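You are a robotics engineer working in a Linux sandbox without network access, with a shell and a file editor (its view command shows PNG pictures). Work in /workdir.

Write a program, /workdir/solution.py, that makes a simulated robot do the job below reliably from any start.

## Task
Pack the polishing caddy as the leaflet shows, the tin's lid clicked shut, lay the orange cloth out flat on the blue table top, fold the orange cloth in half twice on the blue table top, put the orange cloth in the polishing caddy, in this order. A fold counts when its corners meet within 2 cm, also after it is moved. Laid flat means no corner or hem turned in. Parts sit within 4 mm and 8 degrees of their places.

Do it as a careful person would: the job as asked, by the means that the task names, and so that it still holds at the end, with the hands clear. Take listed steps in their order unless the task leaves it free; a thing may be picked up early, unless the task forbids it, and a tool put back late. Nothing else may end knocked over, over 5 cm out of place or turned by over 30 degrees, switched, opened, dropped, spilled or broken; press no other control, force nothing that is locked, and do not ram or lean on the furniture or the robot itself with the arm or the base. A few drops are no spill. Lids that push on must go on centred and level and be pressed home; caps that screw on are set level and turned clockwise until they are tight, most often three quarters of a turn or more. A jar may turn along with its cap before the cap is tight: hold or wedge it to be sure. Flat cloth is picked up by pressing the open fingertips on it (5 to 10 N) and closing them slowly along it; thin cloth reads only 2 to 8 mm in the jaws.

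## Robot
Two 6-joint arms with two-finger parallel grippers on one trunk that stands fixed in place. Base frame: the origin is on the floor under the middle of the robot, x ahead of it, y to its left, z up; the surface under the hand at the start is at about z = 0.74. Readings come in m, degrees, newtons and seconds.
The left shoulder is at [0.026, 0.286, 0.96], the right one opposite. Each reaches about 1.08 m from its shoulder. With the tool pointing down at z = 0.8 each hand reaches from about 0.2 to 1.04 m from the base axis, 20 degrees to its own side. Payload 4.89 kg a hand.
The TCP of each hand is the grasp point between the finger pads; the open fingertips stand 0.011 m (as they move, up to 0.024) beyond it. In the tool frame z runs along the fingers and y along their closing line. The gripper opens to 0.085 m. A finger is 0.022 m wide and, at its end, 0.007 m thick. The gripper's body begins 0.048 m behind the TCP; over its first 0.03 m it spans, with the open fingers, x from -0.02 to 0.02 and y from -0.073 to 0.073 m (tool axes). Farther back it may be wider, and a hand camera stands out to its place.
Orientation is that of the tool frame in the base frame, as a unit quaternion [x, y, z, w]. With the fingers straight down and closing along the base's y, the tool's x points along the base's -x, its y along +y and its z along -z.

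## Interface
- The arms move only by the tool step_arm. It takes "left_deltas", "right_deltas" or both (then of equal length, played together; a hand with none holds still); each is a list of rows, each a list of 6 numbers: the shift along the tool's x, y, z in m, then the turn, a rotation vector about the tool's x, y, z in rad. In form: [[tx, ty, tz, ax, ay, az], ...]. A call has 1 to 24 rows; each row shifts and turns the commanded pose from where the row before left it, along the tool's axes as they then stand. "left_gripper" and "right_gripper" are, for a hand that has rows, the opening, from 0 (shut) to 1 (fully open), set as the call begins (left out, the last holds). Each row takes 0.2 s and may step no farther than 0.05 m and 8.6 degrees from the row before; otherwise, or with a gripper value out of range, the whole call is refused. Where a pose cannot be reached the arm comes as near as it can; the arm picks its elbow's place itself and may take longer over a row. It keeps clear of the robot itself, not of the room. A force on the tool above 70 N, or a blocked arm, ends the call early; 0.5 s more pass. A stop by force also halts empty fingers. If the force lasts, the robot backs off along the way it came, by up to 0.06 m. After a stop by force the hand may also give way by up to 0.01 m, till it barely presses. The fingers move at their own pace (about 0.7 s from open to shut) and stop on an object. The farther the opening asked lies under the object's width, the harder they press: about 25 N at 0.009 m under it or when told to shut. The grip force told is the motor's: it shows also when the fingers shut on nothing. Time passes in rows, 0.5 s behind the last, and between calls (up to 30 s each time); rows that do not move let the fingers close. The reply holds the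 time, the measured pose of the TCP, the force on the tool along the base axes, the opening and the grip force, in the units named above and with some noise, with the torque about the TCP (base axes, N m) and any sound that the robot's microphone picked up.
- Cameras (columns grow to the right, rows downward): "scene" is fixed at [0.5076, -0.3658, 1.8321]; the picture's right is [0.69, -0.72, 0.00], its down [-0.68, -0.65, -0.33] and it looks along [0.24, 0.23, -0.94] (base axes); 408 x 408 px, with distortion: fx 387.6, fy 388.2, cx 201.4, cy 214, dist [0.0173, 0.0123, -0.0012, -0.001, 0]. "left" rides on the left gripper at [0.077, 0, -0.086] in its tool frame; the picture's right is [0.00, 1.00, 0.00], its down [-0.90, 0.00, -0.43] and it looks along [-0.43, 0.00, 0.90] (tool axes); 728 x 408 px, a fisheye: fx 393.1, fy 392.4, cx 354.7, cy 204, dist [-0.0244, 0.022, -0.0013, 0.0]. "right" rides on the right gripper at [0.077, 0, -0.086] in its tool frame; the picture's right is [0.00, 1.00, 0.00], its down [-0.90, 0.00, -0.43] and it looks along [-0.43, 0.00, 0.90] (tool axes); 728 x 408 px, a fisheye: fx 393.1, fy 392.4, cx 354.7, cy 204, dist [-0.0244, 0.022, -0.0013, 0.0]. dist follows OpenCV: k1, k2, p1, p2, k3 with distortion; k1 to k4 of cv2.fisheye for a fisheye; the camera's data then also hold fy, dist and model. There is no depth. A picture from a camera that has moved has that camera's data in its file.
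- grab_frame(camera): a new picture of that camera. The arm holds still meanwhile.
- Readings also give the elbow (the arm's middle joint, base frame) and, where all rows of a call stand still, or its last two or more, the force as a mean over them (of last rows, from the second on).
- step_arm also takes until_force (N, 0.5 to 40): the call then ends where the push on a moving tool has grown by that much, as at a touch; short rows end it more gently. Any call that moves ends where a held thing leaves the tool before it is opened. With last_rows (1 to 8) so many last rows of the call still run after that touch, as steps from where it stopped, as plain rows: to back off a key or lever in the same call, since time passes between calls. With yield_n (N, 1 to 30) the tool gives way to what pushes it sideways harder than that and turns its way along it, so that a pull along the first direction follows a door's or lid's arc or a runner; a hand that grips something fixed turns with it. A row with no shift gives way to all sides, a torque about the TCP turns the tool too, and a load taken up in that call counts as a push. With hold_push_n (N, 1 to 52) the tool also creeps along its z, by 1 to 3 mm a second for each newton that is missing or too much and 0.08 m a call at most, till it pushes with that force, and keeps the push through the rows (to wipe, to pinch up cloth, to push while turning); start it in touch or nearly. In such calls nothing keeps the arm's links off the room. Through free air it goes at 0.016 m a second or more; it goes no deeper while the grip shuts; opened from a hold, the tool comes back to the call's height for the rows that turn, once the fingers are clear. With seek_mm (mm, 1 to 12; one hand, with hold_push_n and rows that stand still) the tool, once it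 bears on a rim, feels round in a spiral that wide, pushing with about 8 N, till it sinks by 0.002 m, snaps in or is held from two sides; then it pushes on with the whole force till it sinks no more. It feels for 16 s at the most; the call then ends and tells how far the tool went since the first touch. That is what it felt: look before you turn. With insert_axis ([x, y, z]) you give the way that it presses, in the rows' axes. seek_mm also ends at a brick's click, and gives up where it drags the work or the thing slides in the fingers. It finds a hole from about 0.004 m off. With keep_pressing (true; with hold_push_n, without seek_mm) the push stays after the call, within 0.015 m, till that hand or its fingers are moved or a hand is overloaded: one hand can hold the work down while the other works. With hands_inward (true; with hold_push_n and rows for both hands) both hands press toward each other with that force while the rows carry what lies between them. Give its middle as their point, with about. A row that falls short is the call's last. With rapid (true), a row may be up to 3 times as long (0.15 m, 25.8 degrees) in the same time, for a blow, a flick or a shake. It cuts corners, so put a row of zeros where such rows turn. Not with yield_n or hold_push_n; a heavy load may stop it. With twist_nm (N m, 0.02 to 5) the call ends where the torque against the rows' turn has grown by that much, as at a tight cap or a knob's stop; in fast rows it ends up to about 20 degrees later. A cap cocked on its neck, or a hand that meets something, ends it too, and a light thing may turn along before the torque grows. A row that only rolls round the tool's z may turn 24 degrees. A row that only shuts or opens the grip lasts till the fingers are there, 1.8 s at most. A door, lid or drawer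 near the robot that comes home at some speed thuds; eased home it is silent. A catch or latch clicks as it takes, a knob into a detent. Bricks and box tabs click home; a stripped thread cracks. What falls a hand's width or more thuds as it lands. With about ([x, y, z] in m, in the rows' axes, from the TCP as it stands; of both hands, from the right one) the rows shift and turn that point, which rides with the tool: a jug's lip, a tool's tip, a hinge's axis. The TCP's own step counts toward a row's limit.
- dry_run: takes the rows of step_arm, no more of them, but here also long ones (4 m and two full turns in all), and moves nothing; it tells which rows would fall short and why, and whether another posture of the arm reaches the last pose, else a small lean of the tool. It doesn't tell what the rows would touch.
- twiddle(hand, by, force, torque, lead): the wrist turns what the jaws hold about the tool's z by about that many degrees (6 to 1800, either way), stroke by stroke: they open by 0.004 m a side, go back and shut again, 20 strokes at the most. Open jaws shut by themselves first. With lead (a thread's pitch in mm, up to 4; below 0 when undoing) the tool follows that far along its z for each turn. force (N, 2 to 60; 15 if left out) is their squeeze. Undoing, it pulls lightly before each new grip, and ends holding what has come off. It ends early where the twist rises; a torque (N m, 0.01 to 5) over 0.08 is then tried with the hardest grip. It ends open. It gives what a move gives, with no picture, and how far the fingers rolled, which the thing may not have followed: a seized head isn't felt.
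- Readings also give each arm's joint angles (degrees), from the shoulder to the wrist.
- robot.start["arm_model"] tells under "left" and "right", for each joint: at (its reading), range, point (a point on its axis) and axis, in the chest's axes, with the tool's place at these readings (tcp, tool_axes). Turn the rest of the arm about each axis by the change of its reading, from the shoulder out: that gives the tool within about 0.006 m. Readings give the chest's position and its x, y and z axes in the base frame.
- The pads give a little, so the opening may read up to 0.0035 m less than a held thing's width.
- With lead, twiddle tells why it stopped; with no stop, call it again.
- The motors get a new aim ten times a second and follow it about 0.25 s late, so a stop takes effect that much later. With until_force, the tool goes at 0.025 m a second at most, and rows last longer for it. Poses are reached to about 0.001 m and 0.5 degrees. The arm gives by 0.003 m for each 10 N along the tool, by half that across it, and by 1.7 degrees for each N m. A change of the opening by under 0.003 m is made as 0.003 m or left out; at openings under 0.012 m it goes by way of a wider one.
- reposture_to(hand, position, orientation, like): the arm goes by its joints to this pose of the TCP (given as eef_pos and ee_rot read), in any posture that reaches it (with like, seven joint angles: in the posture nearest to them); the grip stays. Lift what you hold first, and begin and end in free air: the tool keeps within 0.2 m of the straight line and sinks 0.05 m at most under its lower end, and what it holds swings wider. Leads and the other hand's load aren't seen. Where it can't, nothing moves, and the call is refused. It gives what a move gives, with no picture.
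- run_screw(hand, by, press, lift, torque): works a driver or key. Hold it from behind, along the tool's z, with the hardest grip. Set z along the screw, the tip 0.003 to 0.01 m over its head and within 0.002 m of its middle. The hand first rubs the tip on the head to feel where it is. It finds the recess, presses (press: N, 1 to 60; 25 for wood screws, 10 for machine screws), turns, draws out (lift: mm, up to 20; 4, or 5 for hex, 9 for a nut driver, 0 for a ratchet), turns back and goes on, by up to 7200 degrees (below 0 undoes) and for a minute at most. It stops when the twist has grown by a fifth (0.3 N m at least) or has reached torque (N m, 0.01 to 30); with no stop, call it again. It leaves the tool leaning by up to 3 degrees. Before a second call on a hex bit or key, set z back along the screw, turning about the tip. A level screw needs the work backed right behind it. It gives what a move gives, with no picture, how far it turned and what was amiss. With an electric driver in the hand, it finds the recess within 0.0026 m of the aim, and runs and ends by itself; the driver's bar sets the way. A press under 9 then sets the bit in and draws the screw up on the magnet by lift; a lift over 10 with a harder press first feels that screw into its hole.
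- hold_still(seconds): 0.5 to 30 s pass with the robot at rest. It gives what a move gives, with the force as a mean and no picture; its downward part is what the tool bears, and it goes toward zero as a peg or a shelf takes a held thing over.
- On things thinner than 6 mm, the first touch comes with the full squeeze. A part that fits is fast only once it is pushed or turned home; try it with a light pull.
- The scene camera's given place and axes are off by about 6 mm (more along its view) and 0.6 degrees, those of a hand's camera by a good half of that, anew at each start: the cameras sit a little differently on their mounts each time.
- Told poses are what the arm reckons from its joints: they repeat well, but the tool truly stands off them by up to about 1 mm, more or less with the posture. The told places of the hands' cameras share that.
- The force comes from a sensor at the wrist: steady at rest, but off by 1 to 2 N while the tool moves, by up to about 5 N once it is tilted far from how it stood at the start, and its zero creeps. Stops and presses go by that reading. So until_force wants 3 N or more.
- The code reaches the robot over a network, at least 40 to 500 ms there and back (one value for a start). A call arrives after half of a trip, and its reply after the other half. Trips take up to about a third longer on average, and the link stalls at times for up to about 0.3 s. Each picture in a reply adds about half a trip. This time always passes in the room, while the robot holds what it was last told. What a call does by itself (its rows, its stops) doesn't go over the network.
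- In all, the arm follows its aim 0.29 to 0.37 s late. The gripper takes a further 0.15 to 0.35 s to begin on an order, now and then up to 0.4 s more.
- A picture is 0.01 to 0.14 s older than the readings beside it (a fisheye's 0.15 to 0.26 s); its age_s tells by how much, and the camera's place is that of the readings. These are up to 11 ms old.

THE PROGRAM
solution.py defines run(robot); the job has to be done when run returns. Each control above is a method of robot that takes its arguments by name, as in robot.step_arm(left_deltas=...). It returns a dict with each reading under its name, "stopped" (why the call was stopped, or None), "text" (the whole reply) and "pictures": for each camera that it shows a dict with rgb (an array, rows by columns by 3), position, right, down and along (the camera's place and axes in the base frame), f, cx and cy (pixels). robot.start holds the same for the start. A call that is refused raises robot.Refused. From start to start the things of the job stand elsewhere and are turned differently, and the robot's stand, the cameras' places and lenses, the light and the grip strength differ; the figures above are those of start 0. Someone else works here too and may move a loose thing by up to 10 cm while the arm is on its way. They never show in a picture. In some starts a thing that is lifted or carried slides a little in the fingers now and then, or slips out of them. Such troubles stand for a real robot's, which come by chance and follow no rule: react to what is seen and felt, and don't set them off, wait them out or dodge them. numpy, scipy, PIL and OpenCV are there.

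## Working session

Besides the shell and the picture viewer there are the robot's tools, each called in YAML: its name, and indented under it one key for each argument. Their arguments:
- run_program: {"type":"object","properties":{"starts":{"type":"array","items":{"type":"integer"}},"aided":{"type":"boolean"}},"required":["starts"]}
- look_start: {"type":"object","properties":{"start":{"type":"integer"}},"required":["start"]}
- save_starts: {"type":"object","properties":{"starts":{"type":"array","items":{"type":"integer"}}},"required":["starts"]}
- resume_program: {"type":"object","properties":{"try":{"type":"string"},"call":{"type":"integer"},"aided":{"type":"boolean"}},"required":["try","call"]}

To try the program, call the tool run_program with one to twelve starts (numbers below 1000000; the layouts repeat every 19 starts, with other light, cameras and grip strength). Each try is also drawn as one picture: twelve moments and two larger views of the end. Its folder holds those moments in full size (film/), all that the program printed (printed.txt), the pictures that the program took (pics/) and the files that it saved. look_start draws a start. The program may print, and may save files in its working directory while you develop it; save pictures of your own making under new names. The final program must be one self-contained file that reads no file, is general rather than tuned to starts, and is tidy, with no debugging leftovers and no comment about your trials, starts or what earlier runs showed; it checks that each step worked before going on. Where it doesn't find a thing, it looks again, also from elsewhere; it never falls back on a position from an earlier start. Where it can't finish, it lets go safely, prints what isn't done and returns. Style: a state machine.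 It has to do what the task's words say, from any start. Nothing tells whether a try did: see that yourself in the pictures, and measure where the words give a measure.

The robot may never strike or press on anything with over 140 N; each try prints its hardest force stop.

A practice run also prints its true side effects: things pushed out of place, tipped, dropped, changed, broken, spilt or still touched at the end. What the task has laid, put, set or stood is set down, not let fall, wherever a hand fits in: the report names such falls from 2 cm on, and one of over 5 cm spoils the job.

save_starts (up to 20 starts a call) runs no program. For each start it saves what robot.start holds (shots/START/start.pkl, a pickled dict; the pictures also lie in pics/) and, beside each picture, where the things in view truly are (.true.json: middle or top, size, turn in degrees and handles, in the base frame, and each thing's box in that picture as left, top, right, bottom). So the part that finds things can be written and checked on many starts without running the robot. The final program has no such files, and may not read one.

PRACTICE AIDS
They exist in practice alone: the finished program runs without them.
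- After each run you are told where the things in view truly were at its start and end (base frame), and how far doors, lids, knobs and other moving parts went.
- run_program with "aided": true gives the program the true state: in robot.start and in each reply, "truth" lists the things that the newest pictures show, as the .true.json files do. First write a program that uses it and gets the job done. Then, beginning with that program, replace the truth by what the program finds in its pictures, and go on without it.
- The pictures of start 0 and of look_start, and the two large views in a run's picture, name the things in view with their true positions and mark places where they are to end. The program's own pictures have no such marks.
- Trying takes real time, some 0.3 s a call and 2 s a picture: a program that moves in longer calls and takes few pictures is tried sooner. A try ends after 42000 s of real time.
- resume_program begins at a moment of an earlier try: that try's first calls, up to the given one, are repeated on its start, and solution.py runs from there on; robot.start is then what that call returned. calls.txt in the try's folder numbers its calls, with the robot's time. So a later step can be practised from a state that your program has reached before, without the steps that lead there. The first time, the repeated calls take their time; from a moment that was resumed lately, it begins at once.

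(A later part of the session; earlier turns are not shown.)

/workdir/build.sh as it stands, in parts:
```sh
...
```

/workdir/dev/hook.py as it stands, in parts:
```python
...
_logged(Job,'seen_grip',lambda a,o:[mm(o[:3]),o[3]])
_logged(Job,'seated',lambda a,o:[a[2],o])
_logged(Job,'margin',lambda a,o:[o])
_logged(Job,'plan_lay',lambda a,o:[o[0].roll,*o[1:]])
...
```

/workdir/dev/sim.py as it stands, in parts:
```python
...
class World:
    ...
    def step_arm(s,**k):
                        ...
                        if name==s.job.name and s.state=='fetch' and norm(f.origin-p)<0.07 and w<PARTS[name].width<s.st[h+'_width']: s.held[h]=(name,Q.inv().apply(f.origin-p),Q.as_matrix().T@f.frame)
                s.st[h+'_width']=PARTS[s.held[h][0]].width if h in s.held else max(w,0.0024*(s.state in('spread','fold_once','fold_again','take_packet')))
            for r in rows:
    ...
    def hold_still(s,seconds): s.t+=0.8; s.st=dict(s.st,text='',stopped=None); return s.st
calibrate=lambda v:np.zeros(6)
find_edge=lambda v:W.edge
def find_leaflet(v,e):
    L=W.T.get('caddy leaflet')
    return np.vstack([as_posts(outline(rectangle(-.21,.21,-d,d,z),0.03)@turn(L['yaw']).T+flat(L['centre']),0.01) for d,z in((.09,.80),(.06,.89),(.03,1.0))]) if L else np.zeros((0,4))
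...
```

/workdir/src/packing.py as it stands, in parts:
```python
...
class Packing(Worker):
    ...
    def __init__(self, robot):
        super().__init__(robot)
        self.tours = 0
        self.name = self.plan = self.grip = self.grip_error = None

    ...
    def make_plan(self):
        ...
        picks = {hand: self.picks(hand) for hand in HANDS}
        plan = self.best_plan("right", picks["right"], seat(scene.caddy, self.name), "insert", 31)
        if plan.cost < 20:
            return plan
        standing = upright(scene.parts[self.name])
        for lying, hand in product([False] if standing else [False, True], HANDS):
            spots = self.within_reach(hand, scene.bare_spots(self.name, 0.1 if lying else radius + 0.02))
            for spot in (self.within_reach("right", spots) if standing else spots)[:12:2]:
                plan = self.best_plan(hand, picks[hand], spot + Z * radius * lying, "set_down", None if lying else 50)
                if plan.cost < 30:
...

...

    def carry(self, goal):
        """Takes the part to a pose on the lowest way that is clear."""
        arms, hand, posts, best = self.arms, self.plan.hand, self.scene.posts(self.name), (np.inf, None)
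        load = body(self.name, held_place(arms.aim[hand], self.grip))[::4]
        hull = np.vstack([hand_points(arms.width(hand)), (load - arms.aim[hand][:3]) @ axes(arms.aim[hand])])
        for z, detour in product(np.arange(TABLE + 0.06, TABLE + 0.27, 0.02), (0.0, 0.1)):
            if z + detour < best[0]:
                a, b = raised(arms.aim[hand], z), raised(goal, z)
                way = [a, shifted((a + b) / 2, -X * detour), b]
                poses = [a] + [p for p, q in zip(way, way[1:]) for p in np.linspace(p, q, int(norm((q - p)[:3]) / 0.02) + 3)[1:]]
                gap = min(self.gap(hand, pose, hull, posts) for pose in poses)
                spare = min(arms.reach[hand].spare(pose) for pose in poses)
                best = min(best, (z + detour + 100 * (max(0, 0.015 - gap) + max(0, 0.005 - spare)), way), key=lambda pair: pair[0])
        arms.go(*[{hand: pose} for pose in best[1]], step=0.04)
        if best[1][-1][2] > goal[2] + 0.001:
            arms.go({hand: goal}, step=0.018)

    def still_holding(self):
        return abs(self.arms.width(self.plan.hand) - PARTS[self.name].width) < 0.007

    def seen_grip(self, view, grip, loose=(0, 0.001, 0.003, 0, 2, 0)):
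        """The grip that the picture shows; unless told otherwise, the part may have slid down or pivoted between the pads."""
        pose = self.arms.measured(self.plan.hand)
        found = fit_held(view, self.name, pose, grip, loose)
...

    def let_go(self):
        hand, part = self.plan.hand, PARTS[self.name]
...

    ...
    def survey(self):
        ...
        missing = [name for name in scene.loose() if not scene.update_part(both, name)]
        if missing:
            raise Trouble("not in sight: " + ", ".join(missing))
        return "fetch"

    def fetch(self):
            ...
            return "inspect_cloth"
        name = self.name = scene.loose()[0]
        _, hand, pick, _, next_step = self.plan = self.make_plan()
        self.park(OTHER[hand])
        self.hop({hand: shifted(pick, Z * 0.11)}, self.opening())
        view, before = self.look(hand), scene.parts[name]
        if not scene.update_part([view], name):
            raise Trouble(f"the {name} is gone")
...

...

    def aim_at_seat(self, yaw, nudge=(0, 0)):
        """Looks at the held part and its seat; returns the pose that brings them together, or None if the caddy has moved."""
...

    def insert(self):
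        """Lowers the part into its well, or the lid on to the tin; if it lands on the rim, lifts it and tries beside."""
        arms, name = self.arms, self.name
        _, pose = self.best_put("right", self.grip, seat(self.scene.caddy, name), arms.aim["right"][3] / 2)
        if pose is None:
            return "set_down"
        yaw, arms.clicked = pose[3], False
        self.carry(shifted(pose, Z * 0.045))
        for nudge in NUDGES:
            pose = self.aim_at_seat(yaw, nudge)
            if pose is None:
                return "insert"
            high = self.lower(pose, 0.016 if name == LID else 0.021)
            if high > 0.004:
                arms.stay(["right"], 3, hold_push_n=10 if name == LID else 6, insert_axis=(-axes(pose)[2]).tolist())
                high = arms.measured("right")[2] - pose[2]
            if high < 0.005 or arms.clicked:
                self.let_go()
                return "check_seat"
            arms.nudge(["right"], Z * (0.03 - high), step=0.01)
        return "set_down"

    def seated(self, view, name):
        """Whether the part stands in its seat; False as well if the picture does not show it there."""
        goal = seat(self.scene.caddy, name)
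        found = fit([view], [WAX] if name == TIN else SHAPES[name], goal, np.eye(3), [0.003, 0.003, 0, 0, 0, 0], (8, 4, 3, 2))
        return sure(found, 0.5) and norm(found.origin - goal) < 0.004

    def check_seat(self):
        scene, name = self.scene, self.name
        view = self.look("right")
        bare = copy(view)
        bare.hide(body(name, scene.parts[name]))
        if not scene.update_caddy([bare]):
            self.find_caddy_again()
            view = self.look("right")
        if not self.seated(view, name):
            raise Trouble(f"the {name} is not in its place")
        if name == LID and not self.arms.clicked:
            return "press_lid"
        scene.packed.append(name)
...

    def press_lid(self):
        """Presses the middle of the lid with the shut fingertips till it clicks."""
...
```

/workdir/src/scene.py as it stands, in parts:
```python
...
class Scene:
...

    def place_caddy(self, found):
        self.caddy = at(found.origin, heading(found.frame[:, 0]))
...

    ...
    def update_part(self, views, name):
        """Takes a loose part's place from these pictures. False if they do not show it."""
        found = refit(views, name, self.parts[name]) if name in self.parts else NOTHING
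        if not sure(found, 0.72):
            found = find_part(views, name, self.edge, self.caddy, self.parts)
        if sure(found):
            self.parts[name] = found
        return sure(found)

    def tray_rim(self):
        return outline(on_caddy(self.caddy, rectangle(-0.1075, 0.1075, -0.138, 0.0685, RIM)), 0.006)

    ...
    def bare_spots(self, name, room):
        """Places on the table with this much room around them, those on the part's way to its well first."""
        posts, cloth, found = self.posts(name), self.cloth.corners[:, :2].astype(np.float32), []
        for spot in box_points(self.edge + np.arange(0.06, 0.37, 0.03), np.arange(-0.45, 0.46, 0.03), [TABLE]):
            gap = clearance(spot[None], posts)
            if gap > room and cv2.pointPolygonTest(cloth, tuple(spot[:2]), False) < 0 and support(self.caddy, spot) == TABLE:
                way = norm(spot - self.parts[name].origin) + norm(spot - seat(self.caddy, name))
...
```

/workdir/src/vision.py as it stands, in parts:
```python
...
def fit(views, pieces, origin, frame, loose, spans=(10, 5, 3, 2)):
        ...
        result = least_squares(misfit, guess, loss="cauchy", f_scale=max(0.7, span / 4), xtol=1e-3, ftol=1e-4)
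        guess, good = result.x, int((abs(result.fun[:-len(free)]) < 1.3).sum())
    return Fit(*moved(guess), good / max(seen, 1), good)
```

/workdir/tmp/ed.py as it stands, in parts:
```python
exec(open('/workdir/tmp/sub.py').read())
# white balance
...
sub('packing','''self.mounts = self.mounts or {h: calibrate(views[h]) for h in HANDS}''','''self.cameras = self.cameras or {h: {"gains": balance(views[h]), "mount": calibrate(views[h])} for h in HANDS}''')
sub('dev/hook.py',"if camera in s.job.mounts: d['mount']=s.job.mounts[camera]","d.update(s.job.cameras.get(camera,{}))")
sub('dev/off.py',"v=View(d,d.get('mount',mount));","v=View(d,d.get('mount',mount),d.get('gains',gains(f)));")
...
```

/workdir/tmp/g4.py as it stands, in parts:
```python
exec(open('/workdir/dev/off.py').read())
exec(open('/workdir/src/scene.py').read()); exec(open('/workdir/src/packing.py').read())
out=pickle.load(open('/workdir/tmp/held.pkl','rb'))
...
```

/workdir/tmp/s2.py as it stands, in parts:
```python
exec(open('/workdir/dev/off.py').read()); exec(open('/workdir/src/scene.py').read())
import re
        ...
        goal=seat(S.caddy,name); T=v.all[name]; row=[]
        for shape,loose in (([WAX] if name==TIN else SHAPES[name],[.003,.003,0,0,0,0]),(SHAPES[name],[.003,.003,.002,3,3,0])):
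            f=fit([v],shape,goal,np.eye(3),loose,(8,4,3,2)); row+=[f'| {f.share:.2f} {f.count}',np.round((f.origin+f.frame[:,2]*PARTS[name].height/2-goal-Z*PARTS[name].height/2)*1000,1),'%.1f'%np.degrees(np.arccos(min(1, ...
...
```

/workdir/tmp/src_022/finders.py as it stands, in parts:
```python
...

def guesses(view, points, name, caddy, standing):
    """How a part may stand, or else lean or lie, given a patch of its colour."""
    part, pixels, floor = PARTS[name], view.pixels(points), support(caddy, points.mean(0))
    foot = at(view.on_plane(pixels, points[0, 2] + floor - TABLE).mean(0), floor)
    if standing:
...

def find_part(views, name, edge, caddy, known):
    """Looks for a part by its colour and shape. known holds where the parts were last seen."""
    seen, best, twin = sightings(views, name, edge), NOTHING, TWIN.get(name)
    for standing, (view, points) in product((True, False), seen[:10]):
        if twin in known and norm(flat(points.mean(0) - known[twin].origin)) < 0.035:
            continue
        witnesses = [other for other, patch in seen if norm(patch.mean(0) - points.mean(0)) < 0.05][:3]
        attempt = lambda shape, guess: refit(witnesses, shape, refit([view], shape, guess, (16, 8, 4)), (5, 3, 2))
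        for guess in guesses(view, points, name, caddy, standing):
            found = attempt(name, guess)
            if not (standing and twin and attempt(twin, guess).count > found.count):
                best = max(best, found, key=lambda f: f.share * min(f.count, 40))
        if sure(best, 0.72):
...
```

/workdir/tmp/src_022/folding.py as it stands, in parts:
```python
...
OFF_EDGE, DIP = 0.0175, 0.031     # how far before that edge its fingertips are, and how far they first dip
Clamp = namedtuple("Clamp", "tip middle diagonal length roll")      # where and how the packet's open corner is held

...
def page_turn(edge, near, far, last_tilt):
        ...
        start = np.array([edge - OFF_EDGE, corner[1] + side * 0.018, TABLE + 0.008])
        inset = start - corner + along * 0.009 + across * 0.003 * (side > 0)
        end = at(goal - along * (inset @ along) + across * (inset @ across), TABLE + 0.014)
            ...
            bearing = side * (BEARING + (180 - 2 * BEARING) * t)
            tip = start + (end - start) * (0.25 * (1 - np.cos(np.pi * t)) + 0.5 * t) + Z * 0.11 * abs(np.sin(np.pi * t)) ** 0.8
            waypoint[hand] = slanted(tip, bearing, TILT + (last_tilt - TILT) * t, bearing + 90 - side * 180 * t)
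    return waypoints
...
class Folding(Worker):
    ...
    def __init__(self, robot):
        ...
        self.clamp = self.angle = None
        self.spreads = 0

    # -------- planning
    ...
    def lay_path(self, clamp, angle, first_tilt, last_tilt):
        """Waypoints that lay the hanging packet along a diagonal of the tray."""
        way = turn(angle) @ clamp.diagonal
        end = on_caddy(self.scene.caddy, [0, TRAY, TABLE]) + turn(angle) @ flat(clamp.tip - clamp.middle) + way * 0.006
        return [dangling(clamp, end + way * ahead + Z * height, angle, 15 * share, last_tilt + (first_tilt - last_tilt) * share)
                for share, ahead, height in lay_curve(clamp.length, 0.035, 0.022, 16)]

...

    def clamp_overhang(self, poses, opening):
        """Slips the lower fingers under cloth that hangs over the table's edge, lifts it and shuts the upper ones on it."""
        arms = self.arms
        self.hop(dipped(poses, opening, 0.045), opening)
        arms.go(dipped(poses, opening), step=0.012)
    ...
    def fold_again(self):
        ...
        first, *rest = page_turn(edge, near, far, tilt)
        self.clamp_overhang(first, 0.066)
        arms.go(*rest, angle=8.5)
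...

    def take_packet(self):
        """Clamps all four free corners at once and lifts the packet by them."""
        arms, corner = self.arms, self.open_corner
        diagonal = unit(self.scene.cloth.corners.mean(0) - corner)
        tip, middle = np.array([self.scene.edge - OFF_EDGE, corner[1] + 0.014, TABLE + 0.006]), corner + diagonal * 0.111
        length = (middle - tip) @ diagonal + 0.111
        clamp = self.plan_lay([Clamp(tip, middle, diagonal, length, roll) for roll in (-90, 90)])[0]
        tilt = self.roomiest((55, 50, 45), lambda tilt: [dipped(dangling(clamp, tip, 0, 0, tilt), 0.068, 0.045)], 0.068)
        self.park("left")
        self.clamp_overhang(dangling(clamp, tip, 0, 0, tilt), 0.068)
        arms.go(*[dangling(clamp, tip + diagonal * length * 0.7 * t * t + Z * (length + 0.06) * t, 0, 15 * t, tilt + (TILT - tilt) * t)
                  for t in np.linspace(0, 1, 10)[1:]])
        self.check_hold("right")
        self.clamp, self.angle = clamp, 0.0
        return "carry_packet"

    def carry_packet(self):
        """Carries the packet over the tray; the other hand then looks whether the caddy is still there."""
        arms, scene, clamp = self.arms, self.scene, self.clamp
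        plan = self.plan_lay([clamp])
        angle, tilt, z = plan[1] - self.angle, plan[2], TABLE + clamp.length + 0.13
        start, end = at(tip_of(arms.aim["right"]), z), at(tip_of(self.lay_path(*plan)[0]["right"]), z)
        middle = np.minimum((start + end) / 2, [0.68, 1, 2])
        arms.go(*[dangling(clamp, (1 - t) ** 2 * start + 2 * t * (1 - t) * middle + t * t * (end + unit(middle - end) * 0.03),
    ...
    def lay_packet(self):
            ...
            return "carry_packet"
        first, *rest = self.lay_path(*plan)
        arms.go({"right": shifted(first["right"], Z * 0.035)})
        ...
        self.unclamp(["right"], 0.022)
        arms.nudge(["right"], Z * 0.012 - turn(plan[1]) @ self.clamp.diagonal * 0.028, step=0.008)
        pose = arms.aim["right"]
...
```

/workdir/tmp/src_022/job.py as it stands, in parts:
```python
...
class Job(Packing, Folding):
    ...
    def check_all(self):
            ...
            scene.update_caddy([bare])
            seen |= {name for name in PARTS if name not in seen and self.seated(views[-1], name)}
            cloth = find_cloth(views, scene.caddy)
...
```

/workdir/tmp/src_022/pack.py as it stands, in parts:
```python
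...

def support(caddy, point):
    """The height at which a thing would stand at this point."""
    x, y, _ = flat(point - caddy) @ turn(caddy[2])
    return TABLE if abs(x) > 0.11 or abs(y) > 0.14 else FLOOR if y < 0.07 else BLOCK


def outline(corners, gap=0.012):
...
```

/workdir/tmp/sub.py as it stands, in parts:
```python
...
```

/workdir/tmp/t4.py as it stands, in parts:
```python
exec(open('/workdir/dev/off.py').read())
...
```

```bash
cd /workdir; cp -r src tmp/src_024pre; python3 - <<'EOF'
exec(open('/workdir/tmp/sub.py').read())
# ---- pack / vision
sub('pack','''def support(caddy, point):
    """The height at which a thing would stand at this point."""
    x, y, _ = flat(point - caddy) @ turn(caddy[2])
    return TABLE if abs(x) > 0.11 or abs(y) > 0.14 else FLOOR if y < 0.07 else BLOCK


''','')
sub('vision','''        guess, good = result.x, int((abs(result.fun[:-len(free)]) < 1.3).sum())
''','''        if abs(result.x).max() > 15:
            return Fit(o, f, 0.0, 0)
        guess, good = result.x, int((abs(result.fun[:-len(free)]) < 1.3).sum())
''')
# ---- finders
sub('finders','''def guesses(view, points, name, caddy, standing):
    """How a part may stand, or else lean or lie, given a patch of its colour."""
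    part, pixels, floor = PARTS[name], view.pixels(points), support(caddy, points.mean(0))
''','''def fit_seat(views, caddy, name):
    """Fits what shows of a part in its well, or the lid on the tin, where it may sit askew."""
    goal, loose = seat(caddy, name), [0.003, 0.003, 0, 0, 0, 0]
    shape = [piece._replace(points=np.maximum(piece.points, [-1, -1, BLOCK - goal[2]])) for piece in SHAPES[name]]
    if name == LID:
        loose[2:5] = 0.002, 3, 3
    found = fit(views, [WAX] if name == TIN else shape, goal, np.eye(3), loose, (8, 4, 3, 2))
    return found if found.origin[2] > goal[2] - 0.004 else NOTHING


def guesses(view, points, name, floor, standing):
    """How a part may stand, or else lean or lie, given a patch of its colour."""
    part, pixels = PARTS[name], view.pixels(points)
''')
sub('finders','''def find_part(views, name, edge, caddy, known):
    """Looks for a part by its colour and shape. known holds where the parts were last seen."""
    seen, best, twin = sightings(views, name, edge), NOTHING, TWIN.get(name)
    for standing, (view, points) in product((True, False), seen[:10]):
        if twin in known and norm(flat(points.mean(0) - known[twin].origin)) < 0.035:
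            continue
''','''def find_part(views, name, scene):
    """Looks for a part by its colour and shape."""
    seen, best, twin = sightings(views, name, scene.edge), NOTHING, TWIN.get(name)
    for standing, (view, points) in product((True, False), seen[:10]):
        if twin in scene.parts and norm(flat(points.mean(0) - scene.parts[twin].origin)) < 0.03:
            continue
''')
sub('finders','''        for guess in guesses(view, points, name, caddy, standing):
            found = attempt(name, guess)
            if not (standing and twin and attempt(twin, guess).count > found.count):
''','''        for guess in guesses(view, points, name, scene.support(points.mean(0)), standing):
            found = attempt(name, guess)
            rests = TABLE - 0.008 < body(name, found)[:, 2].min() < RIM + 0.015
            if rests and not (standing and twin and attempt(twin, guess).count > found.count):
''')
# ---- scene
sub('scene','''    def place_caddy(self, found):''','''    def support(self, point):
        """The height at which a thing would stand at this point."""
        x, y, _ = flat(point - self.caddy) @ turn(self.caddy[2])
        if abs(x) < 0.11 and abs(y) < 0.14:
            return FLOOR if y < 0.07 else BLOCK
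        return TABLE + 0.004 * (cv2.pointPolygonTest(self.cloth.corners[:, :2].astype(np.float32), tuple(point[:2]), False) > 0)

    def in_seat(self, name):
        return name in self.parts and abs(self.parts[name].origin - seat(self.caddy, name)).max() < 0.0048

    def place_caddy(self, found):''')
sub('scene','''        found = refit(views, name, self.parts[name]) if name in self.parts else NOTHING
        if not sure(found, 0.72):
            found = find_part(views, name, self.edge, self.caddy, self.parts)
        if sure(found):
''','''        found = refit(views, name, self.parts[name]) if name in self.parts and not self.in_seat(name) else NOTHING
        if not sure(found, 0.72) and name == self.loose()[0]:
            found = fit_seat(views, self.caddy, name)
        if not sure(found, 0.72):
            found = max(found, find_part(views, name, self), key=lambda f: f.share)
        if sure(found):
''')
sub('scene','''        posts, cloth, found = self.posts(name), self.cloth.corners[:, :2].astype(np.float32), []
''','''        posts, found = self.posts(name), []
''')
sub('scene','''            if gap > room and cv2.pointPolygonTest(cloth, tuple(spot[:2]), False) < 0 and support(self.caddy, spot) == TABLE:''','''            if gap > room and self.support(spot) == TABLE:''')
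EOF
python3 - <<'EOF'
import re
s=open('/workdir/tmp/s2.py').read()
open('/workdir/tmp/s3.py','w').write(s[:s.index('        for shape,loose')]+'''        f=fit_seat([v],S.caddy,name); row+=[f'| {f.share:.2f} {f.count}',np.round((f.origin-goal)*1000,1)]
        if name==TIN: f=fit_seat([v],S.caddy,LID); row+=[f'| aslid {f.share:.2f}']
        print(s,pic[:3],name[:11].ljust(11),*row)
''')
EOF
python3 tmp/s3.py | sort -k3,5 -s | awk '{printf "%s   ", $0; if (NR%2==0) print ""}'
```

```text
20 p36 glass clean | 0.81 84 [ 0.2 -0.7  0. ]   21 p33 glass clean | 0.69 71 [-0.2  0.7  0. ]   
22 p47 glass clean | 0.76 78 [0.1 0.2 0. ]   24 p38 glass clean | 0.87 90 [-0.   0.1  0. ]   
25 p58 glass clean | 0.90 94 [0.3 1.2 0. ]   26 p37 glass clean | 0.94 97 [ 2.2 -0.8  0. ]   
27 p36 glass clean | 0.89 92 [-0.5  0.   0. ]   29 p33 glass clean | 0.82 85 [-0.4  0.6  0. ]   
30 p71 glass clean | 0.91 94 [-0.1  0.3  0. ]   20 p22 polish bott | 0.92 131 [-0.2 -1.   0. ]   
21 p22 polish bott | 0.66 94 [2.3 0.8 0. ]   22 p38 polish bott | 0.69 98 [-0.9 -1.   0. ]   
24 p26 polish bott | 0.78 111 [0.9 1.4 0. ]   25 p50 polish bott | 0.71 101 [1.  0.2 0. ]   
26 p26 polish bott | 0.87 124 [0.4 0.7 0. ]   27 p28 polish bott | 0.67 95 [ 0.9 -0.   0. ]   
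29 p22 polish bott | 0.73 105 [0.1 0.3 0. ]   30 p43 polish bott | 0.81 115 [ 0.6 -0.7  0. ]   
20 p29 tire shine  | 0.69 83 [-0.  -0.3  0. ]   21 p26 tire shine  | 0.69 83 [-0.2 -0.3  0. ]   
22 p42 tire shine  | 0.58 70 [ 0.8 -0.8  0. ]   24 p33 tire shine  | 0.66 83 [0.9 0.6 0. ]   
25 p54 tire shine  | 0.56 69 [-0.1  0.3  0. ]   26 p30 tire shine  | 0.74 89 [1.5 1.3 0. ]   
27 p32 tire shine  | 0.67 81 [-0.1  0.7  0. ]   29 p29 tire shine  | 0.75 90 [-0.1  0.6  0. ]   
30 p67 tire shine  | 0.57 71 [-0.4  0.1  0. ]   19 p13 wax tin     | 0.89 66 [2.5 0.9 0. ] | aslid 0.00   
20 p13 wax tin     | 0.86 64 [-0.2  0.3  0. ] | aslid 0.00   21 p13 wax tin     | 0.88 65 [ 0.7 -0.1  0. ] | aslid 0.00   
22 p25 wax tin     | 0.82 61 [-0.2  1.1  0. ] | aslid 0.00   23 p13 wax tin     | 0.88 65 [0.2 0.  0. ] | aslid 0.00   
24 p16 wax tin     | 0.81 60 [-1.   1.4  0. ] | aslid 0.00   25 p41 wax tin     | 0.88 65 [1.3 1.3 0. ] | aslid 0.00   
26 p13 wax tin     | 0.92 68 [1.3 0.4 0. ] | aslid 0.00   27 p13 wax tin     | 0.86 64 [0.1 1.4 0. ] | aslid 0.00   
28 p13 wax tin     | 0.88 65 [-0.1 -0.   0. ] | aslid 0.00   29 p13 wax tin     | 0.82 61 [0.4 0.8 0. ] | aslid 0.00   
30 p16 wax tin     | 0.93 69 [1.6 0.4 0. ] | aslid 0.00   19 p17 wax tin lid | 1.00 99 [1.5 0.2 2.5]   
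20 p17 wax tin lid | 0.98 97 [-0.8 -0.9  2.2]   20 p18 wax tin lid | 0.82 81 [-0.2 -0.5  0.9]   
21 p17 wax tin lid | 0.89 88 [-0.6 -0.4  2.1]   21 p18 wax tin lid | 0.82 81 [-2.3  1.2  4.3]   
22 p33 wax tin lid | 0.90 89 [ 1.1 -0.3  3. ]   22 p34 wax tin lid | 0.90 89 [ 0.6 -0.1  2.1]   
24 p21 wax tin lid | 0.90 89 [0.7 0.7 2.3]   24 p22 wax tin lid | 0.91 90 [0.8 0.3 1. ]   
25 p45 wax tin lid | 0.99 98 [ 0.8 -0.9  2.3]   25 p46 wax tin lid | 0.85 84 [ 0.8 -0.4  1.1]   
26 p21 wax tin lid | 0.93 92 [-1.3 -0.1  2.2]   26 p22 wax tin lid | 0.83 82 [-0.3 -0.3  1. ]   
27 p23 wax tin lid | 0.96 95 [ 0.4 -1.   3.3]   27 p24 wax tin lid | 0.95 94 [ 0.5 -1.   2.1]   
28 p19 wax tin lid | 0.94 93 [0.5 3.5 6.8]   29 p17 wax tin lid | 0.89 88 [ 0.9 -0.6  2.5]   
29 p18 wax tin lid | 0.81 80 [ 0.8 -0.7  1.8]   30 p35 wax tin lid | 0.95 94 [-0.8  0.8  2.5]   
30 p36 wax tin lid | 0.87 86 [-0.7  0.8  1.4]   
```

```bash
cd /workdir; python3 - <<'EOF'
exec(open('/workdir/tmp/sub.py').read())
s=open('/workdir/src/scene.py').read()
a=s.index('        found = refit(views, name, self.parts[name])'); b=s.index('    def tray_rim')
s=s[:a]+'''        searches = [(lambda: fit_seat(views, self.caddy, name), 0.48, name == self.loose()[0]),
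                    (lambda: refit(views, name, self.parts[name]), 0.72, name in self.parts),
                    (lambda: find_part(views, name, self), 0.6, True)]
        for search, share, fitting in searches:
            found = search() if fitting else NOTHING
            if sure(found, share):
                self.parts[name] = found
                return True
        return False

'''+s[b:]
open('/workdir/src/scene.py','w').write(s)

s=open('/workdir/src/packing.py').read()
a=s.index('    def aim_at_seat'); b=s.index('    def press_lid')
s=s[:a]+'''    def insert(self):
        """Lowers the part into its well, or the lid on to the tin; if it lands on the rim, lifts it and tries beside."""
        arms, name, lean = self.arms, self.name, self.grip[3]
        _, pose = self.best_put("right", self.grip, seat(self.scene.caddy, name), arms.aim["right"][3] / 2)
        if pose is None:
            return "set_down"
        yaw, arms.clicked = pose[3], False
        aside = toward(yaw) * 0.035 * max(0.0, 1 - lean / 25) * (name == LID)
        hover = arms.reach["right"].nearest(shifted(pose, Z * 0.045 + aside))
        self.carry(hover)
        for attempt in range(len(NUDGES)):
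            foot = self.aim_at_seat()
            if foot is None:
                return "insert"
            if name == LID and attempt and abs(self.grip[3] - lean) > 2.5:
                break
            foot = foot + turn(yaw) @ flat(NUDGES[self.misses[name] % len(NUDGES)]) / 1000
            high = self.hook_lid(foot, yaw) if name == LID else self.sink(foot, yaw)
            if high < 0.0045 or arms.clicked:
                self.let_go()
                return "check_seat"
            self.misses[name] += 1
            arms.nudge(["right"], Z * (0.03 - high), step=0.01)
            arms.go({"right": hover}, step=0.015)
        return "set_down"

    def check_seat(self):
        """Sees, from more sides if need be, that the part stands in its seat."""
        scene, name = self.scene, self.name
        for yaw in (None, 0, 60):
            if yaw is not None:
                self.hop({"right": overlook((seat(scene.caddy, name) + scene.caddy) / 2, 0.3, yaw)})
            view = self.look("right")
            bare = copy(view)
            bare.hide(body(name, scene.parts[name]))
            if scene.update_caddy([bare]) and scene.update_part([view], name) and scene.in_seat(name):
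                break
        else:
            raise Trouble(f"the {name} is not in its place")
        if name == LID and not self.arms.clicked:
            return "press_lid"
        scene.packed.append(name)
        return "fetch"

'''+s[b:]
s=s.replace('''    def let_go(self):''','''    def aim_at_seat(self):
        """Looks at the held part and its seat; returns where its foot has to go, or None if the caddy has moved."""
        scene = self.scene
        before, view = seat(scene.caddy, self.name), self.check_grip()
        tin = copy(view)
        if not scene.update_caddy([view]):
            self.find_caddy_again()
            return None
        foot = seat(scene.caddy, self.name)
        if norm(foot - before) > 0.01:
            return None
        if self.name == LID:
            found = fit([tin], [WAX], seat(scene.caddy, TIN), np.eye(3), [0.001, 0.001, 0, 0, 0, 0], (5, 3, 2))
            return at(found.origin, foot[2]) if sure(found) else foot
        return foot

    def sink(self, foot, yaw):
        """Lowers the part into its well, with a light push if it meets the rim. Returns how high it stopped."""
        pose = carrying(self.grip, foot, yaw, self.grip[3])
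        if self.lower(pose, 0.021) > 0.004:
            self.arms.stay(["right"], 3, hold_push_n=6, insert_axis=(-axes(pose)[2]).tolist())
        return self.arms.measured("right")[2] - pose[2]

    def hook_lid(self, foot, yaw):
        """Tilts the lid, hooks its low side over the tin's rim, levels it and lowers it. Returns how high it stopped."""
        def pose(ahead, up, tilt):
            return {"right": carrying(self.grip, foot + toward(yaw) * ahead + Z * up, yaw, self.grip[3] + tilt)}

        stages = (-0.003, 0.0085, 5), (0.0015, 0.008, 5), (0.0015, 0.006, 0)
        self.arms.go(pose(-0.003, 0.0155, 5), step=0.015)
        self.arms.go(*[pose(*stage) for stage in stages for _ in range(2)], step=0.002, angle=2)
        self.arms.move(pose(0.0005, -0.0055, 0), until_force=5, step=0.003)
        return self.arms.measured("right")[2] - pose(0, 0, 0)["right"][2]

    def let_go(self):''')
a=s.index('    def carry(self'); b=s.index('    def still_holding')
s=s[:a]+'''    def carry(self, goal):
        """Takes the part to a pose on a low way that is clear and stays over the table."""
        arms, hand, posts, best = self.arms, self.plan.hand, self.scene.posts(self.name), (np.inf, None)
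        load = body(self.name, held_place(arms.aim[hand], self.grip))[::4]
        hull = np.vstack([hand_points(arms.width(hand)), (load - arms.aim[hand][:3]) @ axes(arms.aim[hand])])
        side = toward(heading(goal - arms.aim[hand]) + 90)
        for z, detour in sorted(product(np.arange(TABLE + 0.06, TABLE + 0.27, 0.02), (0, -0.06, 0.06, -0.12, 0.12)),
                                key=lambda option: option[0] + 0.25 * abs(option[1])):
            a, b = raised(arms.aim[hand], z), raised(goal, z)
            way = [a, shifted((a + b) / 2, side * detour), b]
            if detour and way[1][0] < self.scene.edge + 0.05:
                continue
            poses = [a] + [p for p, q in zip(way, way[1:]) for p in np.linspace(p, q, int(norm((q - p)[:3]) / 0.02) + 3)[1:]]
            lack = max(0, 0.015 - min(self.gap(hand, pose, hull, posts) for pose in poses))
            lack += max(0, 0.005 - min(arms.reach[hand].spare(pose) for pose in poses))
            best = min(best, (lack + z / 100, way), key=lambda pair: pair[0])
            if not lack:
                break
        arms.go(*[{hand: pose} for pose in best[1]], step=0.04)
        if best[1][-1][2] > goal[2] + 0.001:
            arms.go({hand: goal}, step=0.018)

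'''+s[b:]
open('/workdir/src/packing.py','w').write(s)
sub('packing','''        self.tours = 0
''','''        self.tours, self.misses = 0, Counter()
''')
sub('packing','''        if missing:
            raise''','''        if missing and (self.tours < 3 or missing[0] == scene.loose()[0]):
            raise''')
sub('packing','''        name = self.name = scene.loose()[0]
''','''        name = self.name = scene.loose()[0]
        if name not in scene.parts:
            return "survey"
        if scene.in_seat(name):
            return "check_seat"
''')
sub('packing','''        plan = self.best_plan("right", picks["right"], seat(scene.caddy, self.name), "insert", 31)
        if plan.cost < 20:
            return plan
        standing = upright(scene.parts[self.name])
''','''        standing = upright(scene.parts[self.name])
        plan = self.best_plan("right", picks["right"], seat(scene.caddy, self.name), "insert", 31)
        if plan.cost < 20 and standing:
            return plan
''')
sub('job','''self.seated(views[-1], name)}''','''sure(fit_seat(views[-1:], scene.caddy, name), 0.45)}''')
sub('dev/hook.py','''_logged(Job,'seated',lambda a,o:[a[2],o])
''','''_logged(Job,'hook_lid',lambda a,o:[mm(o)])
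_logged(Job,'sink',lambda a,o:[mm(o)])
_logged(Scene,'update_part',lambda a,o:[a[2],o,*([a[0].parts[a[2]].origin,round(float(a[0].parts[a[2]].frame[2,2]),3),round(a[0].parts[a[2]].share,2),a[0].in_seat(a[2])] if o else [])])
''')
EOF
grep -n "upright(" src/*.py
```

```text
src/finders.py:26:def upright(place):
src/packing.py:81:        if upright(place):
src/packing.py:112:        standing = upright(scene.parts[self.name])
src/packing.py:267:        yaw = pick[3] + (0 if upright(place) else wrap(heading(place.frame[:, 2]) - pick[3], 180))
```

```bash
cd /workdir; python3 - <<'EOF'
exec(open('/workdir/tmp/sub.py').read())
sub('folding','''            tip = start + (end - start) * (0.25 * (1 - np.cos(np.pi * t)) + 0.5 * t) + Z * 0.11 * abs(np.sin(np.pi * t)) ** 0.8
''','''            share = 0.25 * (1 - np.cos(np.pi * t)) + 0.5 * t
            tip = start + (end - start) * share + Z * 0.1 * (share / 0.36) ** 0.8 * abs((1 - share) / 0.64) ** 1.45
''')
sub('folding','along * 0.009 + across','along * 0.006 + across')
s=open('/workdir/src/folding.py').read()
a=s.index('    def take_packet'); b=s.index('    def carry_packet')
s=s[:a]+'''    def take_packet(self):
        """Clamps all four free corners at once, deeper if the jaws read too thin for that, and lifts the packet by them."""
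        arms, corner = self.arms, self.open_corner
        diagonal = unit(self.scene.cloth.corners.mean(0) - corner)
        tip, middle = np.array([self.scene.edge - OFF_EDGE, corner[1] + self.bite, TABLE + 0.006]), corner + diagonal * 0.111
        length = (middle - tip) @ diagonal + 0.111
        clamp = self.plan_lay([Clamp(tip, middle, diagonal, length, roll) for roll in (-90, 90)])[0]
        tilt = self.roomiest((55, 50, 45), lambda tilt: [dipped(dangling(clamp, tip, 0, 0, tilt), 0.068, 0.055)], 0.068)
        self.park("left")
        poses = dangling(clamp, tip, 0, 0, tilt)
        self.clamp_overhang(poses, 0.068, 0.031 + self.bite)
        if arms.width("right") < FOUR_PLIES and self.bite < 0.035:
            self.unclamp(["right"], 0.068)
            arms.go(dipped(poses, 0.068), dipped(poses, 0.068, 0.031 + self.bite), step=0.012)
            self.bite += 0.008
            return self.inspect_cloth(middle, 0.34, 0)
        arms.go(*[dangling(clamp, tip + diagonal * length * 0.7 * t * t + Z * (length + 0.06) * t, 0, 15 * t, tilt + (TILT - tilt) * t)
                  for t in np.linspace(0, 1, 10)[1:]])
        self.check_hold("right")
        self.clamp, self.angle = clamp, 0.0
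        return "carry_packet"

'''+s[b:]
open('/workdir/src/folding.py','w').write(s)
sub('folding','''    def clamp_overhang(self, poses, opening):''','''    def clamp_overhang(self, poses, opening, back):''')
sub('folding','''self.hop(dipped(poses, opening, 0.045), opening)''','''self.hop(dipped(poses, opening, back), opening)''')
sub('folding','''self.clamp_overhang(first, 0.066)''','''self.clamp_overhang(first, 0.066, 0.045)''')
sub('folding','''        self.spreads = 0
''','''        self.spreads, self.bite = 0, 0.022
''')
sub('folding','''Clamp = namedtuple''','''FOUR_PLIES = 0.0036               # the least that the jaws read on the packet's four plies
Clamp = namedtuple''')
sub('folding','''self.clamp.diagonal * 0.028, step=0.008)''','''self.clamp.diagonal * (self.bite + 0.014), step=0.008)''')
sub('dev/sim.py','''calibrate=lambda v:np.zeros(6)''','''calibrate=lambda v:np.zeros(6)
balance=lambda v:np.ones(3)
fit_seat=lambda v,c,name:W.parts[name]._replace(share=float(norm(W.parts[name].origin-seat(c,name))<0.004))
def fit_held(view,name,pose,grip,loose): return W.parts[name]''')
sub('dev/sim.py',"0.0024*(s.state","0.004*(s.state")
EOF
cat > tmp/pt.py <<'EOF'
for _f in 'motion pack vision finders scene packing folding job'.split(): exec(open(f'/workdir/src/{_f}.py').read())
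e=.41; near,far=strip_ends(rectangle(e-.02,e-.02+CLOTH,.15,.15+CLOTH/2,TABLE))
for tilt in (50,40):
  for w in page_turn(e,near,far,tilt)[::2]:
    print([ (np.round((tip_of(p)-[e,0,TABLE])*1000).astype(int).tolist(), int(1000*(placed(hand_points(0.003),p)[:,2].min()-TABLE)),int(1000*(placed(hand_points(0.003)[-64:],p)[:,2].min()-TABLE))) for p in w.values()])
EOF
python3 tmp/pt.py | head -13; python3 dev/sim.py 0 1 2 3 4 5 6 7 8 9 10 11 12 13 14 15 16 17 18 2>&1 | cut -c1-260
```

```text
[([-18, 168, 8], 0, 34), ([-18, 288, 8], 0, 34)]
[([-2, 168, 45], 35, 64), ([-2, 288, 45], 35, 72)]
[([18, 168, 74], 62, 76), ([18, 288, 74], 62, 92)]
[([42, 169, 95], 83, 84), ([42, 288, 95], 83, 108)]
[([70, 169, 108], 88, 88), ([70, 288, 108], 96, 118)]
[([101, 169, 110], 87, 87), ([101, 288, 110], 99, 121)]
[([133, 169, 102], 82, 82), ([133, 288, 102], 93, 117)]
[([165, 170, 87], 66, 66), ([165, 288, 87], 76, 100)]
[([196, 170, 67], 52, 52), ([196, 288, 67], 55, 81)]
[([224, 170, 47], 36, 42), ([224, 288, 47], 36, 66)]
[([248, 171, 31], 19, 39), ([248, 288, 31], 19, 56)]
[([268, 171, 19], 9, 45), ([268, 288, 19], 9, 54)]
[([284, 171, 14], 6, 49), ([284, 288, 14], 6, 49)]
0 edge 0.51 t 414 pics 42 (np.float64(0.016), 'fetch', 'right') [] fetchR10 insert(1.5s) fetchR30 fetchR0 fetchL0 set_do fetchR0 insert(1.6s) fetchR0 fetch inspec spread fold_o 39 pull_s 40 fold_a swing_ 4 -8 -75 -8 -14 -6 -56 -50 -57 -6 -211 56 40 take_p -75 
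1 edge 0.46 t 427 pics 45 (np.float64(0.017), 'fetch', 'right') [] fetchR0 fetchR10 fetchR0 fetchL0 set_do fetchR0 fetchL0 set_do fetchR0 fetch inspec spread fold_o 11 24 pull_s 25 fold_a swing_ 34 36 take_p 34 carry_ 34 34 lay_pa[-90,-70,40]
2 edge 0.31 t 407 pics 42 (np.float64(0.016), 'fetch', 'right') [] fetchR0 fetchR0 fetchR20 insert(2.3s) fetchR10 fetchL0 set_do fetchR0 fetch inspec spread fold_o 14 pull_s 14 fold_a swing_ 34 4 26 take_p 34 carry_ 34 34 lay_pa[-90,-26,40]
3 edge 0.36 t 402 pics 42 (np.float64(0.013), 'fetch', 'right') [] fetchR0 fetchL0 set_do fetchR0 fetchR0 insert(1.3s) fetchR0 fetchR10 fetch inspec spread fold_o 18 pull_s 18 fold_a swing_ 75 8 30 take_p 75 carry_ 75 75 lay_pa[-90,-3,40]
4 edge 0.31 t 442 pics 45 (np.float64(0.02), 'fetch', 'right') [] fetchR0 fetchL0 set_do fetchR0 fetchL0 set_do fetchR0 fetchR10 insert(1.4s) fetchR20 insert(1.5s) fetch inspec spread fold_o 14 pull_s 14 fold_a swing_ -8 -8 50 5 26 take_p -8 50 carry_ -8 50 -8
5 edge 0.36 t 415 pics 42 (np.float64(0.015), 'fetch', 'right') [] fetchL0 set_do fetchR0 fetchR0 fetchR0 insert(1.7s) fetchR20 insert(2.7s) fetchR10 insert(1.1s) fetch inspec spread fold_o 18 pull_s 18 fold_a swing_ 70 8 30 take_p 70 carry_ 70 70 lay_pa[-90,-
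6 edge 0.31 t 416 pics 42 (np.float64(0.014), 'fetch', 'right') [] fetchL0 set_do fetchR0 fetchR20 fetchR0 insert(1.6s) fetchR20 insert(2.7s) fetchR0 fetch inspec spread fold_o 14 pull_s 14 fold_a swing_ -8 58 4 26 take_p -8 58 carry_ -8 58 -8 58 lay_pa[-90,-9
7 edge 0.51 t 439 pics 45 (np.float64(-0.006), 'lay_packet', 'right') [] fetchR30 insert(1.4s) fetchL20 set_do fetchR0 fetchR0 insert(1.0s) fetchR0 fetchL0 set_do fetchR0 fetch inspec spread fold_o 17 pull_s 14 fold_a swing_ -8 -8 -69 -88 -6 -30 -6 27 40 take_
8 edge 0.51 t 378 pics 39 (np.float64(0.017), 'fetch', 'right') [] fetchR0 fetchR30 fetchR20 fetchR0 insert(1.1s) fetchR0 insert(1.8s) fetch inspec spread fold_o 14 pull_s 13 fold_a swing_ 34 40 take_p 34 carry_ 34 34 lay_pa[-90,-74,40]
9 edge 0.36 t 420 pics 42 (np.float64(0.013), 'fetch', 'right') [] fetchR0 fetchR20 fetchL0 set_do fetchR0 fetchR10 insert(1.7s) fetchR20 insert(2.0s) fetch inspec spread fold_o 18 pull_s 18 fold_a swing_ 70 8 30 take_p 70 carry_ 70 70 lay_pa[-90,-68,40]
10 edge 0.46 t 416 pics 42 (np.float64(0.012), 'fetch', 'right') [] fetchR0 fetchR0 fetchR20 insert(1.2s) fetchL0 set_do fetchR0 fetchR20 insert(1.5s) fetch inspec spread fold_o 42 pull_s 43 fold_a swing_ -8 -8 -6 46 37 take_p -8 -6 46 carry_ -8 -6 46 -8 -6 46
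11 edge 0.51 t 489 pics 51 (np.float64(0.015), 'fetch', 'right') [] fetchL0 set_do fetchR0 fetchL0 set_do fetchR0 fetchL0 set_do fetchR0 fetchL0 set_do fetchR10 fetchR0 fetch inspec spread fold_o 22 pull_s 21 fold_a swing_ -8 -8 -70 -100 -6 -17 -6 54 40 take_p
12 edge 0.41 t 407 pics 42 (np.float64(0.01), 'insert', 'right') [] fetchL0 set_do fetchR0 fetchR0 fetchR20 insert(1.5s) fetchR-10 insert(3.3s) fetchR20 insert(3.6s) fetch inspec spread fold_o 30 pull_s 30 fold_a swing_ 75 31 take_p 75 carry_ 75 75 lay_pa[-90,
13 edge 0.46 t 405 pics 42 (np.float64(0.013), 'fetch', 'right') [] fetchR0 fetchR20 fetchR0 insert(1.0s) fetchR10 insert(1.5s) fetchL0 set_do fetchR0 fetch inspec spread fold_o 12 11 14 pull_s 23 fold_a swing_ 34 34 take_p 34 carry_ 34 34 lay_pa[-90,-84,40]
14 edge 0.46 t 427 pics 45 (np.float64(0.015), 'fetch', 'right') [] fetchL10 set_do fetchR0 fetchR0 fetchR20 fetchL0 set_do fetchR0 fetchR0 insert(1.9s) fetch inspec spread fold_o 42 pull_s 43 fold_a swing_ 75 38 take_p 75 carry_ 75 75 lay_pa[-90,-2,40]
15 edge 0.41 t 428 pics 45 (np.float64(0.016), 'fetch', 'right') [] fetchL0 set_do fetchR0 fetchL0 set_do fetchR0 fetchR0 insert(1.8s) fetchR0 insert(2.2s) fetchR-20 insert(1.9s) fetch inspec spread fold_o 30 pull_s 30 fold_a swing_ 75 31 take_p 75 carry_ 75 7
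16 edge 0.46 t 436 pics 45 (np.float64(0.013), 'fetch', 'right') [] fetchR20 fetchR0 fetchL0 set_do fetchR0 fetchL10 set_do fetchR0 fetchR20 insert(1.5s) fetch inspec spread fold_o 11 11 30 pull_s 31 fold_a swing_ 34 34 take_p 34 carry_ 34 34 lay_pa[-90,-54,40
17 edge 0.41 t 415 pics 42 (np.float64(0.021), 'fetch', 'right') [] fetchR0 fetchL0 set_do fetchR0 fetchR0 insert(1.4s) fetchR0 fetchR10 fetch inspec spread fold_o 30 pull_s 30 fold_a swing_ 70 31 take_p 70 carry_ 70 70 lay_pa[-90,-89,40]
18 edge 0.41 t 426 pics 45 (np.float64(0.015), 'fetch', 'right') [] fetchL0 set_do fetchR0 fetchR10 fetchR10 insert(1.1s) fetchL10 set_do fetchR0 fetchR20 insert(1.7s) fetch inspec spread fold_o 30 pull_s 30 fold_a swing_ 75 31 take_p 75 carry_ 75 75 lay_pa[-9
```

```bash
cd /workdir
cat > tmp/t7.py <<'EOF'
import sys; sys.argv=['x']
exec(open('/workdir/dev/sim.py').read().split("if __name__")[0])
_s=World.step_arm
def st(s,**k):
    r=_s(s,**k)
    if s.state=='lay_packet': p=s.pose('right'); print(np.round(p,3),round(s.reach['right'].spare(p),3),round(s.reach['right'].spare_length(*s.reach['right'].posture(p)),3))
    return r
World.step_arm=st
play(7)
EOF
python3 tmp/t7.py | cut -c1-400; ./build.sh dev/hook.py; cat tmp/t5.py; python3 tmp/t5.py 2>&1 | tail -5 | cut -c1-300
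```

```text
[  0.752  -0.375   0.996   5.898  18.058 -43.676] 0.243 0.243
[  0.913  -0.202   0.781  12.      8.316 -39.126] 0.027 0.027
[  0.914  -0.21    0.788  12.      8.316 -39.126] 0.029 0.029
[  0.938  -0.183   0.8    12.      8.316 -39.126] -0.005 -0.005
[  0.938  -0.183   0.88   12.      4.99  -23.476] -0.006 -0.006
7 edge 0.51 t 439 pics 45 (np.float64(-0.006), 'lay_packet', 'right') [] fetchR30 insert(1.5s) fetchL20 set_do fetchR0 fetchR0 insert(1.1s) fetchR0 fetchL0 set_do fetchR0 fetch inspec spread fold_o 17 pull_s 14 fold_a swing_ -8 -8 -69 -88 -6 -30 -6 27 40 take_p -8 -88 -6 27 carry_ -8 -88 -6 27 -8 -88 -6 27 lay_pa[90,-162,40]
 1801 11152 91587 solution.py
import os,sys; sys.path.insert(0,'/workdir/dev'); sys.argv=['x']
src=open('/workdir/dev/sim.py').read().split("if __name__")[0]; exec(src)
os.chdir('/workdir/tmp'); exec(open('/workdir/dev/hook.py').read())
W=World(3); W.trace=[]; W.start['truth']=list(W.T.values()); spy=Spy(W); J=W.job=Job(spy)
World.state=property(lambda s:spy.state)
J.run()
The job is done.
```

```bash
cd /workdir; python3 - <<'EOF'
exec(open('/workdir/tmp/sub.py').read())
sub('folding','''        """Waypoints that lay the hanging packet along a diagonal of the tray."""''','''        """Waypoints that lay the hanging packet along a diagonal of the tray; the last one is clear of it."""''')
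sub('folding','''        return [dangling(clamp, end + way * ahead + Z * height, angle, 15 * share, last_tilt + (first_tilt - last_tilt) * share)
                for share, ahead, height in lay_curve(clamp.length, 0.035, 0.022, 16)]''','''        return [dangling(clamp, end + way * ahead + Z * height, angle, 15 * share, last_tilt + (first_tilt - last_tilt) * share)
                for share, ahead, height in lay_curve(clamp.length, 0.035, 0.022, 15) + [(0.0, -self.bite - 0.014, 0.034)]]''')
sub('folding','''first, *rest = self.lay_path(*plan)''','''first, *rest, out = self.lay_path(*plan)''')
sub('folding','''        arms.nudge(["right"], Z * 0.012 - turn(plan[1]) @ self.clamp.diagonal * (self.bite + 0.014), step=0.008)
        pose = arms.aim["right"]
        arms.go({"right": np.r_[pose[:3] + Z * 0.08, pose[3], pose[4:] * 0.6]}, step=0.02)
''','''        pose = parted(out["right"], 0.022)
        arms.go({"right": pose}, step=0.008)
        arms.go({"right": arms.reach["right"].nearest(np.r_[pose[:3] + Z * 0.08, pose[3], pose[4:] * 0.6])}, step=0.02)
''')
EOF
python3 dev/sim.py 0 1 2 3 4 5 6 7 8 9 10 11 12 13 14 15 16 17 18 2>&1 | sed 's/fetch.*swing_//; s/take_p.*carry_//' | cut -c1-200; ./build.sh dev/hook.py
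```

```text
0 edge 0.51 t 414 pics 42 (np.float64(0.016), ' 4 -8 -81 -8 -14 -2 -74 -52 -63 -2 -213 20 40  -81 -8 -63 -2 -213 20 -81 -8 -63 -2 -213 20 lay_pa[90,-182,40]
1 edge 0.46 t 426 pics 45 (np.float64(0.017), ' 7 7 52 36  7 52 7 52 lay_pa[-90,20,40]
2 edge 0.31 t 407 pics 42 (np.float64(0.016), ' 7 -15 -8 -8 7 64 4 26  7 -8 7 64 7 -8 7 64 lay_pa[-90,64,40]
3 edge 0.36 t 402 pics 42 (np.float64(0.013), ' 74 8 30  74 74 lay_pa[-90,-3,40]
4 edge 0.31 t 442 pics 45 (np.float64(0.02), ' -8 -8 60 5 26  -8 60 -8 60 lay_pa[-90,-113,40]
5 edge 0.36 t 415 pics 42 (np.float64(0.015), ' 68 8 30  68 68 lay_pa[-90,-85,40]
6 edge 0.31 t 416 pics 42 (np.float64(0.014), ' -8 59 4 26  -8 59 -8 59 lay_pa[-90,-98,40]
7 edge 0.51 t 439 pics 45 (np.float64(0.011), 'lay_packet', 'right') []  -8 -8 -69 -94 -2 -33 -2 -7 -78 -143 -78 6 -222 6 -23 -78 4 -78 -72 -227 -15 10 -8 -231 40  -8 -94 -2 -7 -78 -222 6 4 -78 -227 1
8 edge 0.51 t 380 pics 39 (np.float64(0.007), 'carry_packet', 'right') []  7 7 -12 -97 7 -36 7 -21 -8 -84 -79 7 -222 7 -25 -21 -2 -66 -13 -228 -16 6 50 40  7 -12 7 -36 -21 -84 7 -25 -21 -13 -16 50 7 -
9 edge 0.36 t 420 pics 42 (np.float64(0.013), ' 68 8 30  68 68 lay_pa[-90,-68,40]
10 edge 0.46 t 415 pics 42 (np.float64(0.012), ' -8 -8 -2 62 37  -8 -2 62 -8 -2 62 lay_pa[-90,-132,40]
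11 edge 0.51 t 489 pics 51 (np.float64(0.015), ' -8 -8 -70 -106 -2 -21 -2 22 40  -8 -106 -2 22 -8 -106 -2 22 lay_pa[90,-156,40]
12 edge 0.41 t 407 pics 42 (np.float64(0.01), 'insert', 'right') []  74 31  74 74 lay_pa[-90,-61,40]
13 edge 0.46 t 403 pics 42 (np.float64(0.013), ' 7 44 34  7 44 7 44 lay_pa[-90,6,40]
14 edge 0.46 t 427 pics 45 (np.float64(0.015), ' 74 38  74 74 lay_pa[-90,-2,40]
15 edge 0.41 t 428 pics 45 (np.float64(0.016), ' 74 31  74 74 lay_pa[-90,-18,40]
16 edge 0.46 t 441 pics 45 (np.float64(0.013), ' 7 7 -44 7 -8 -144 7 -8 7 -27 7 -2 -131 -183 -2 -90 -27 6 -121 6 -169 -28 -169 27 34  7 -144 7 -8 7 -131 -2 -90 -121 6 -28 27 7 -144 7 -8 7 -131 -2 -90 
17 edge 0.41 t 415 pics 42 (np.float64(0.021), ' 68 31  68 68 lay_pa[-90,-89,40]
18 edge 0.41 t 426 pics 45 (np.float64(0.015), ' 74 31  74 74 lay_pa[-90,-10,40]
 1801 11157 91629 solution.py
```

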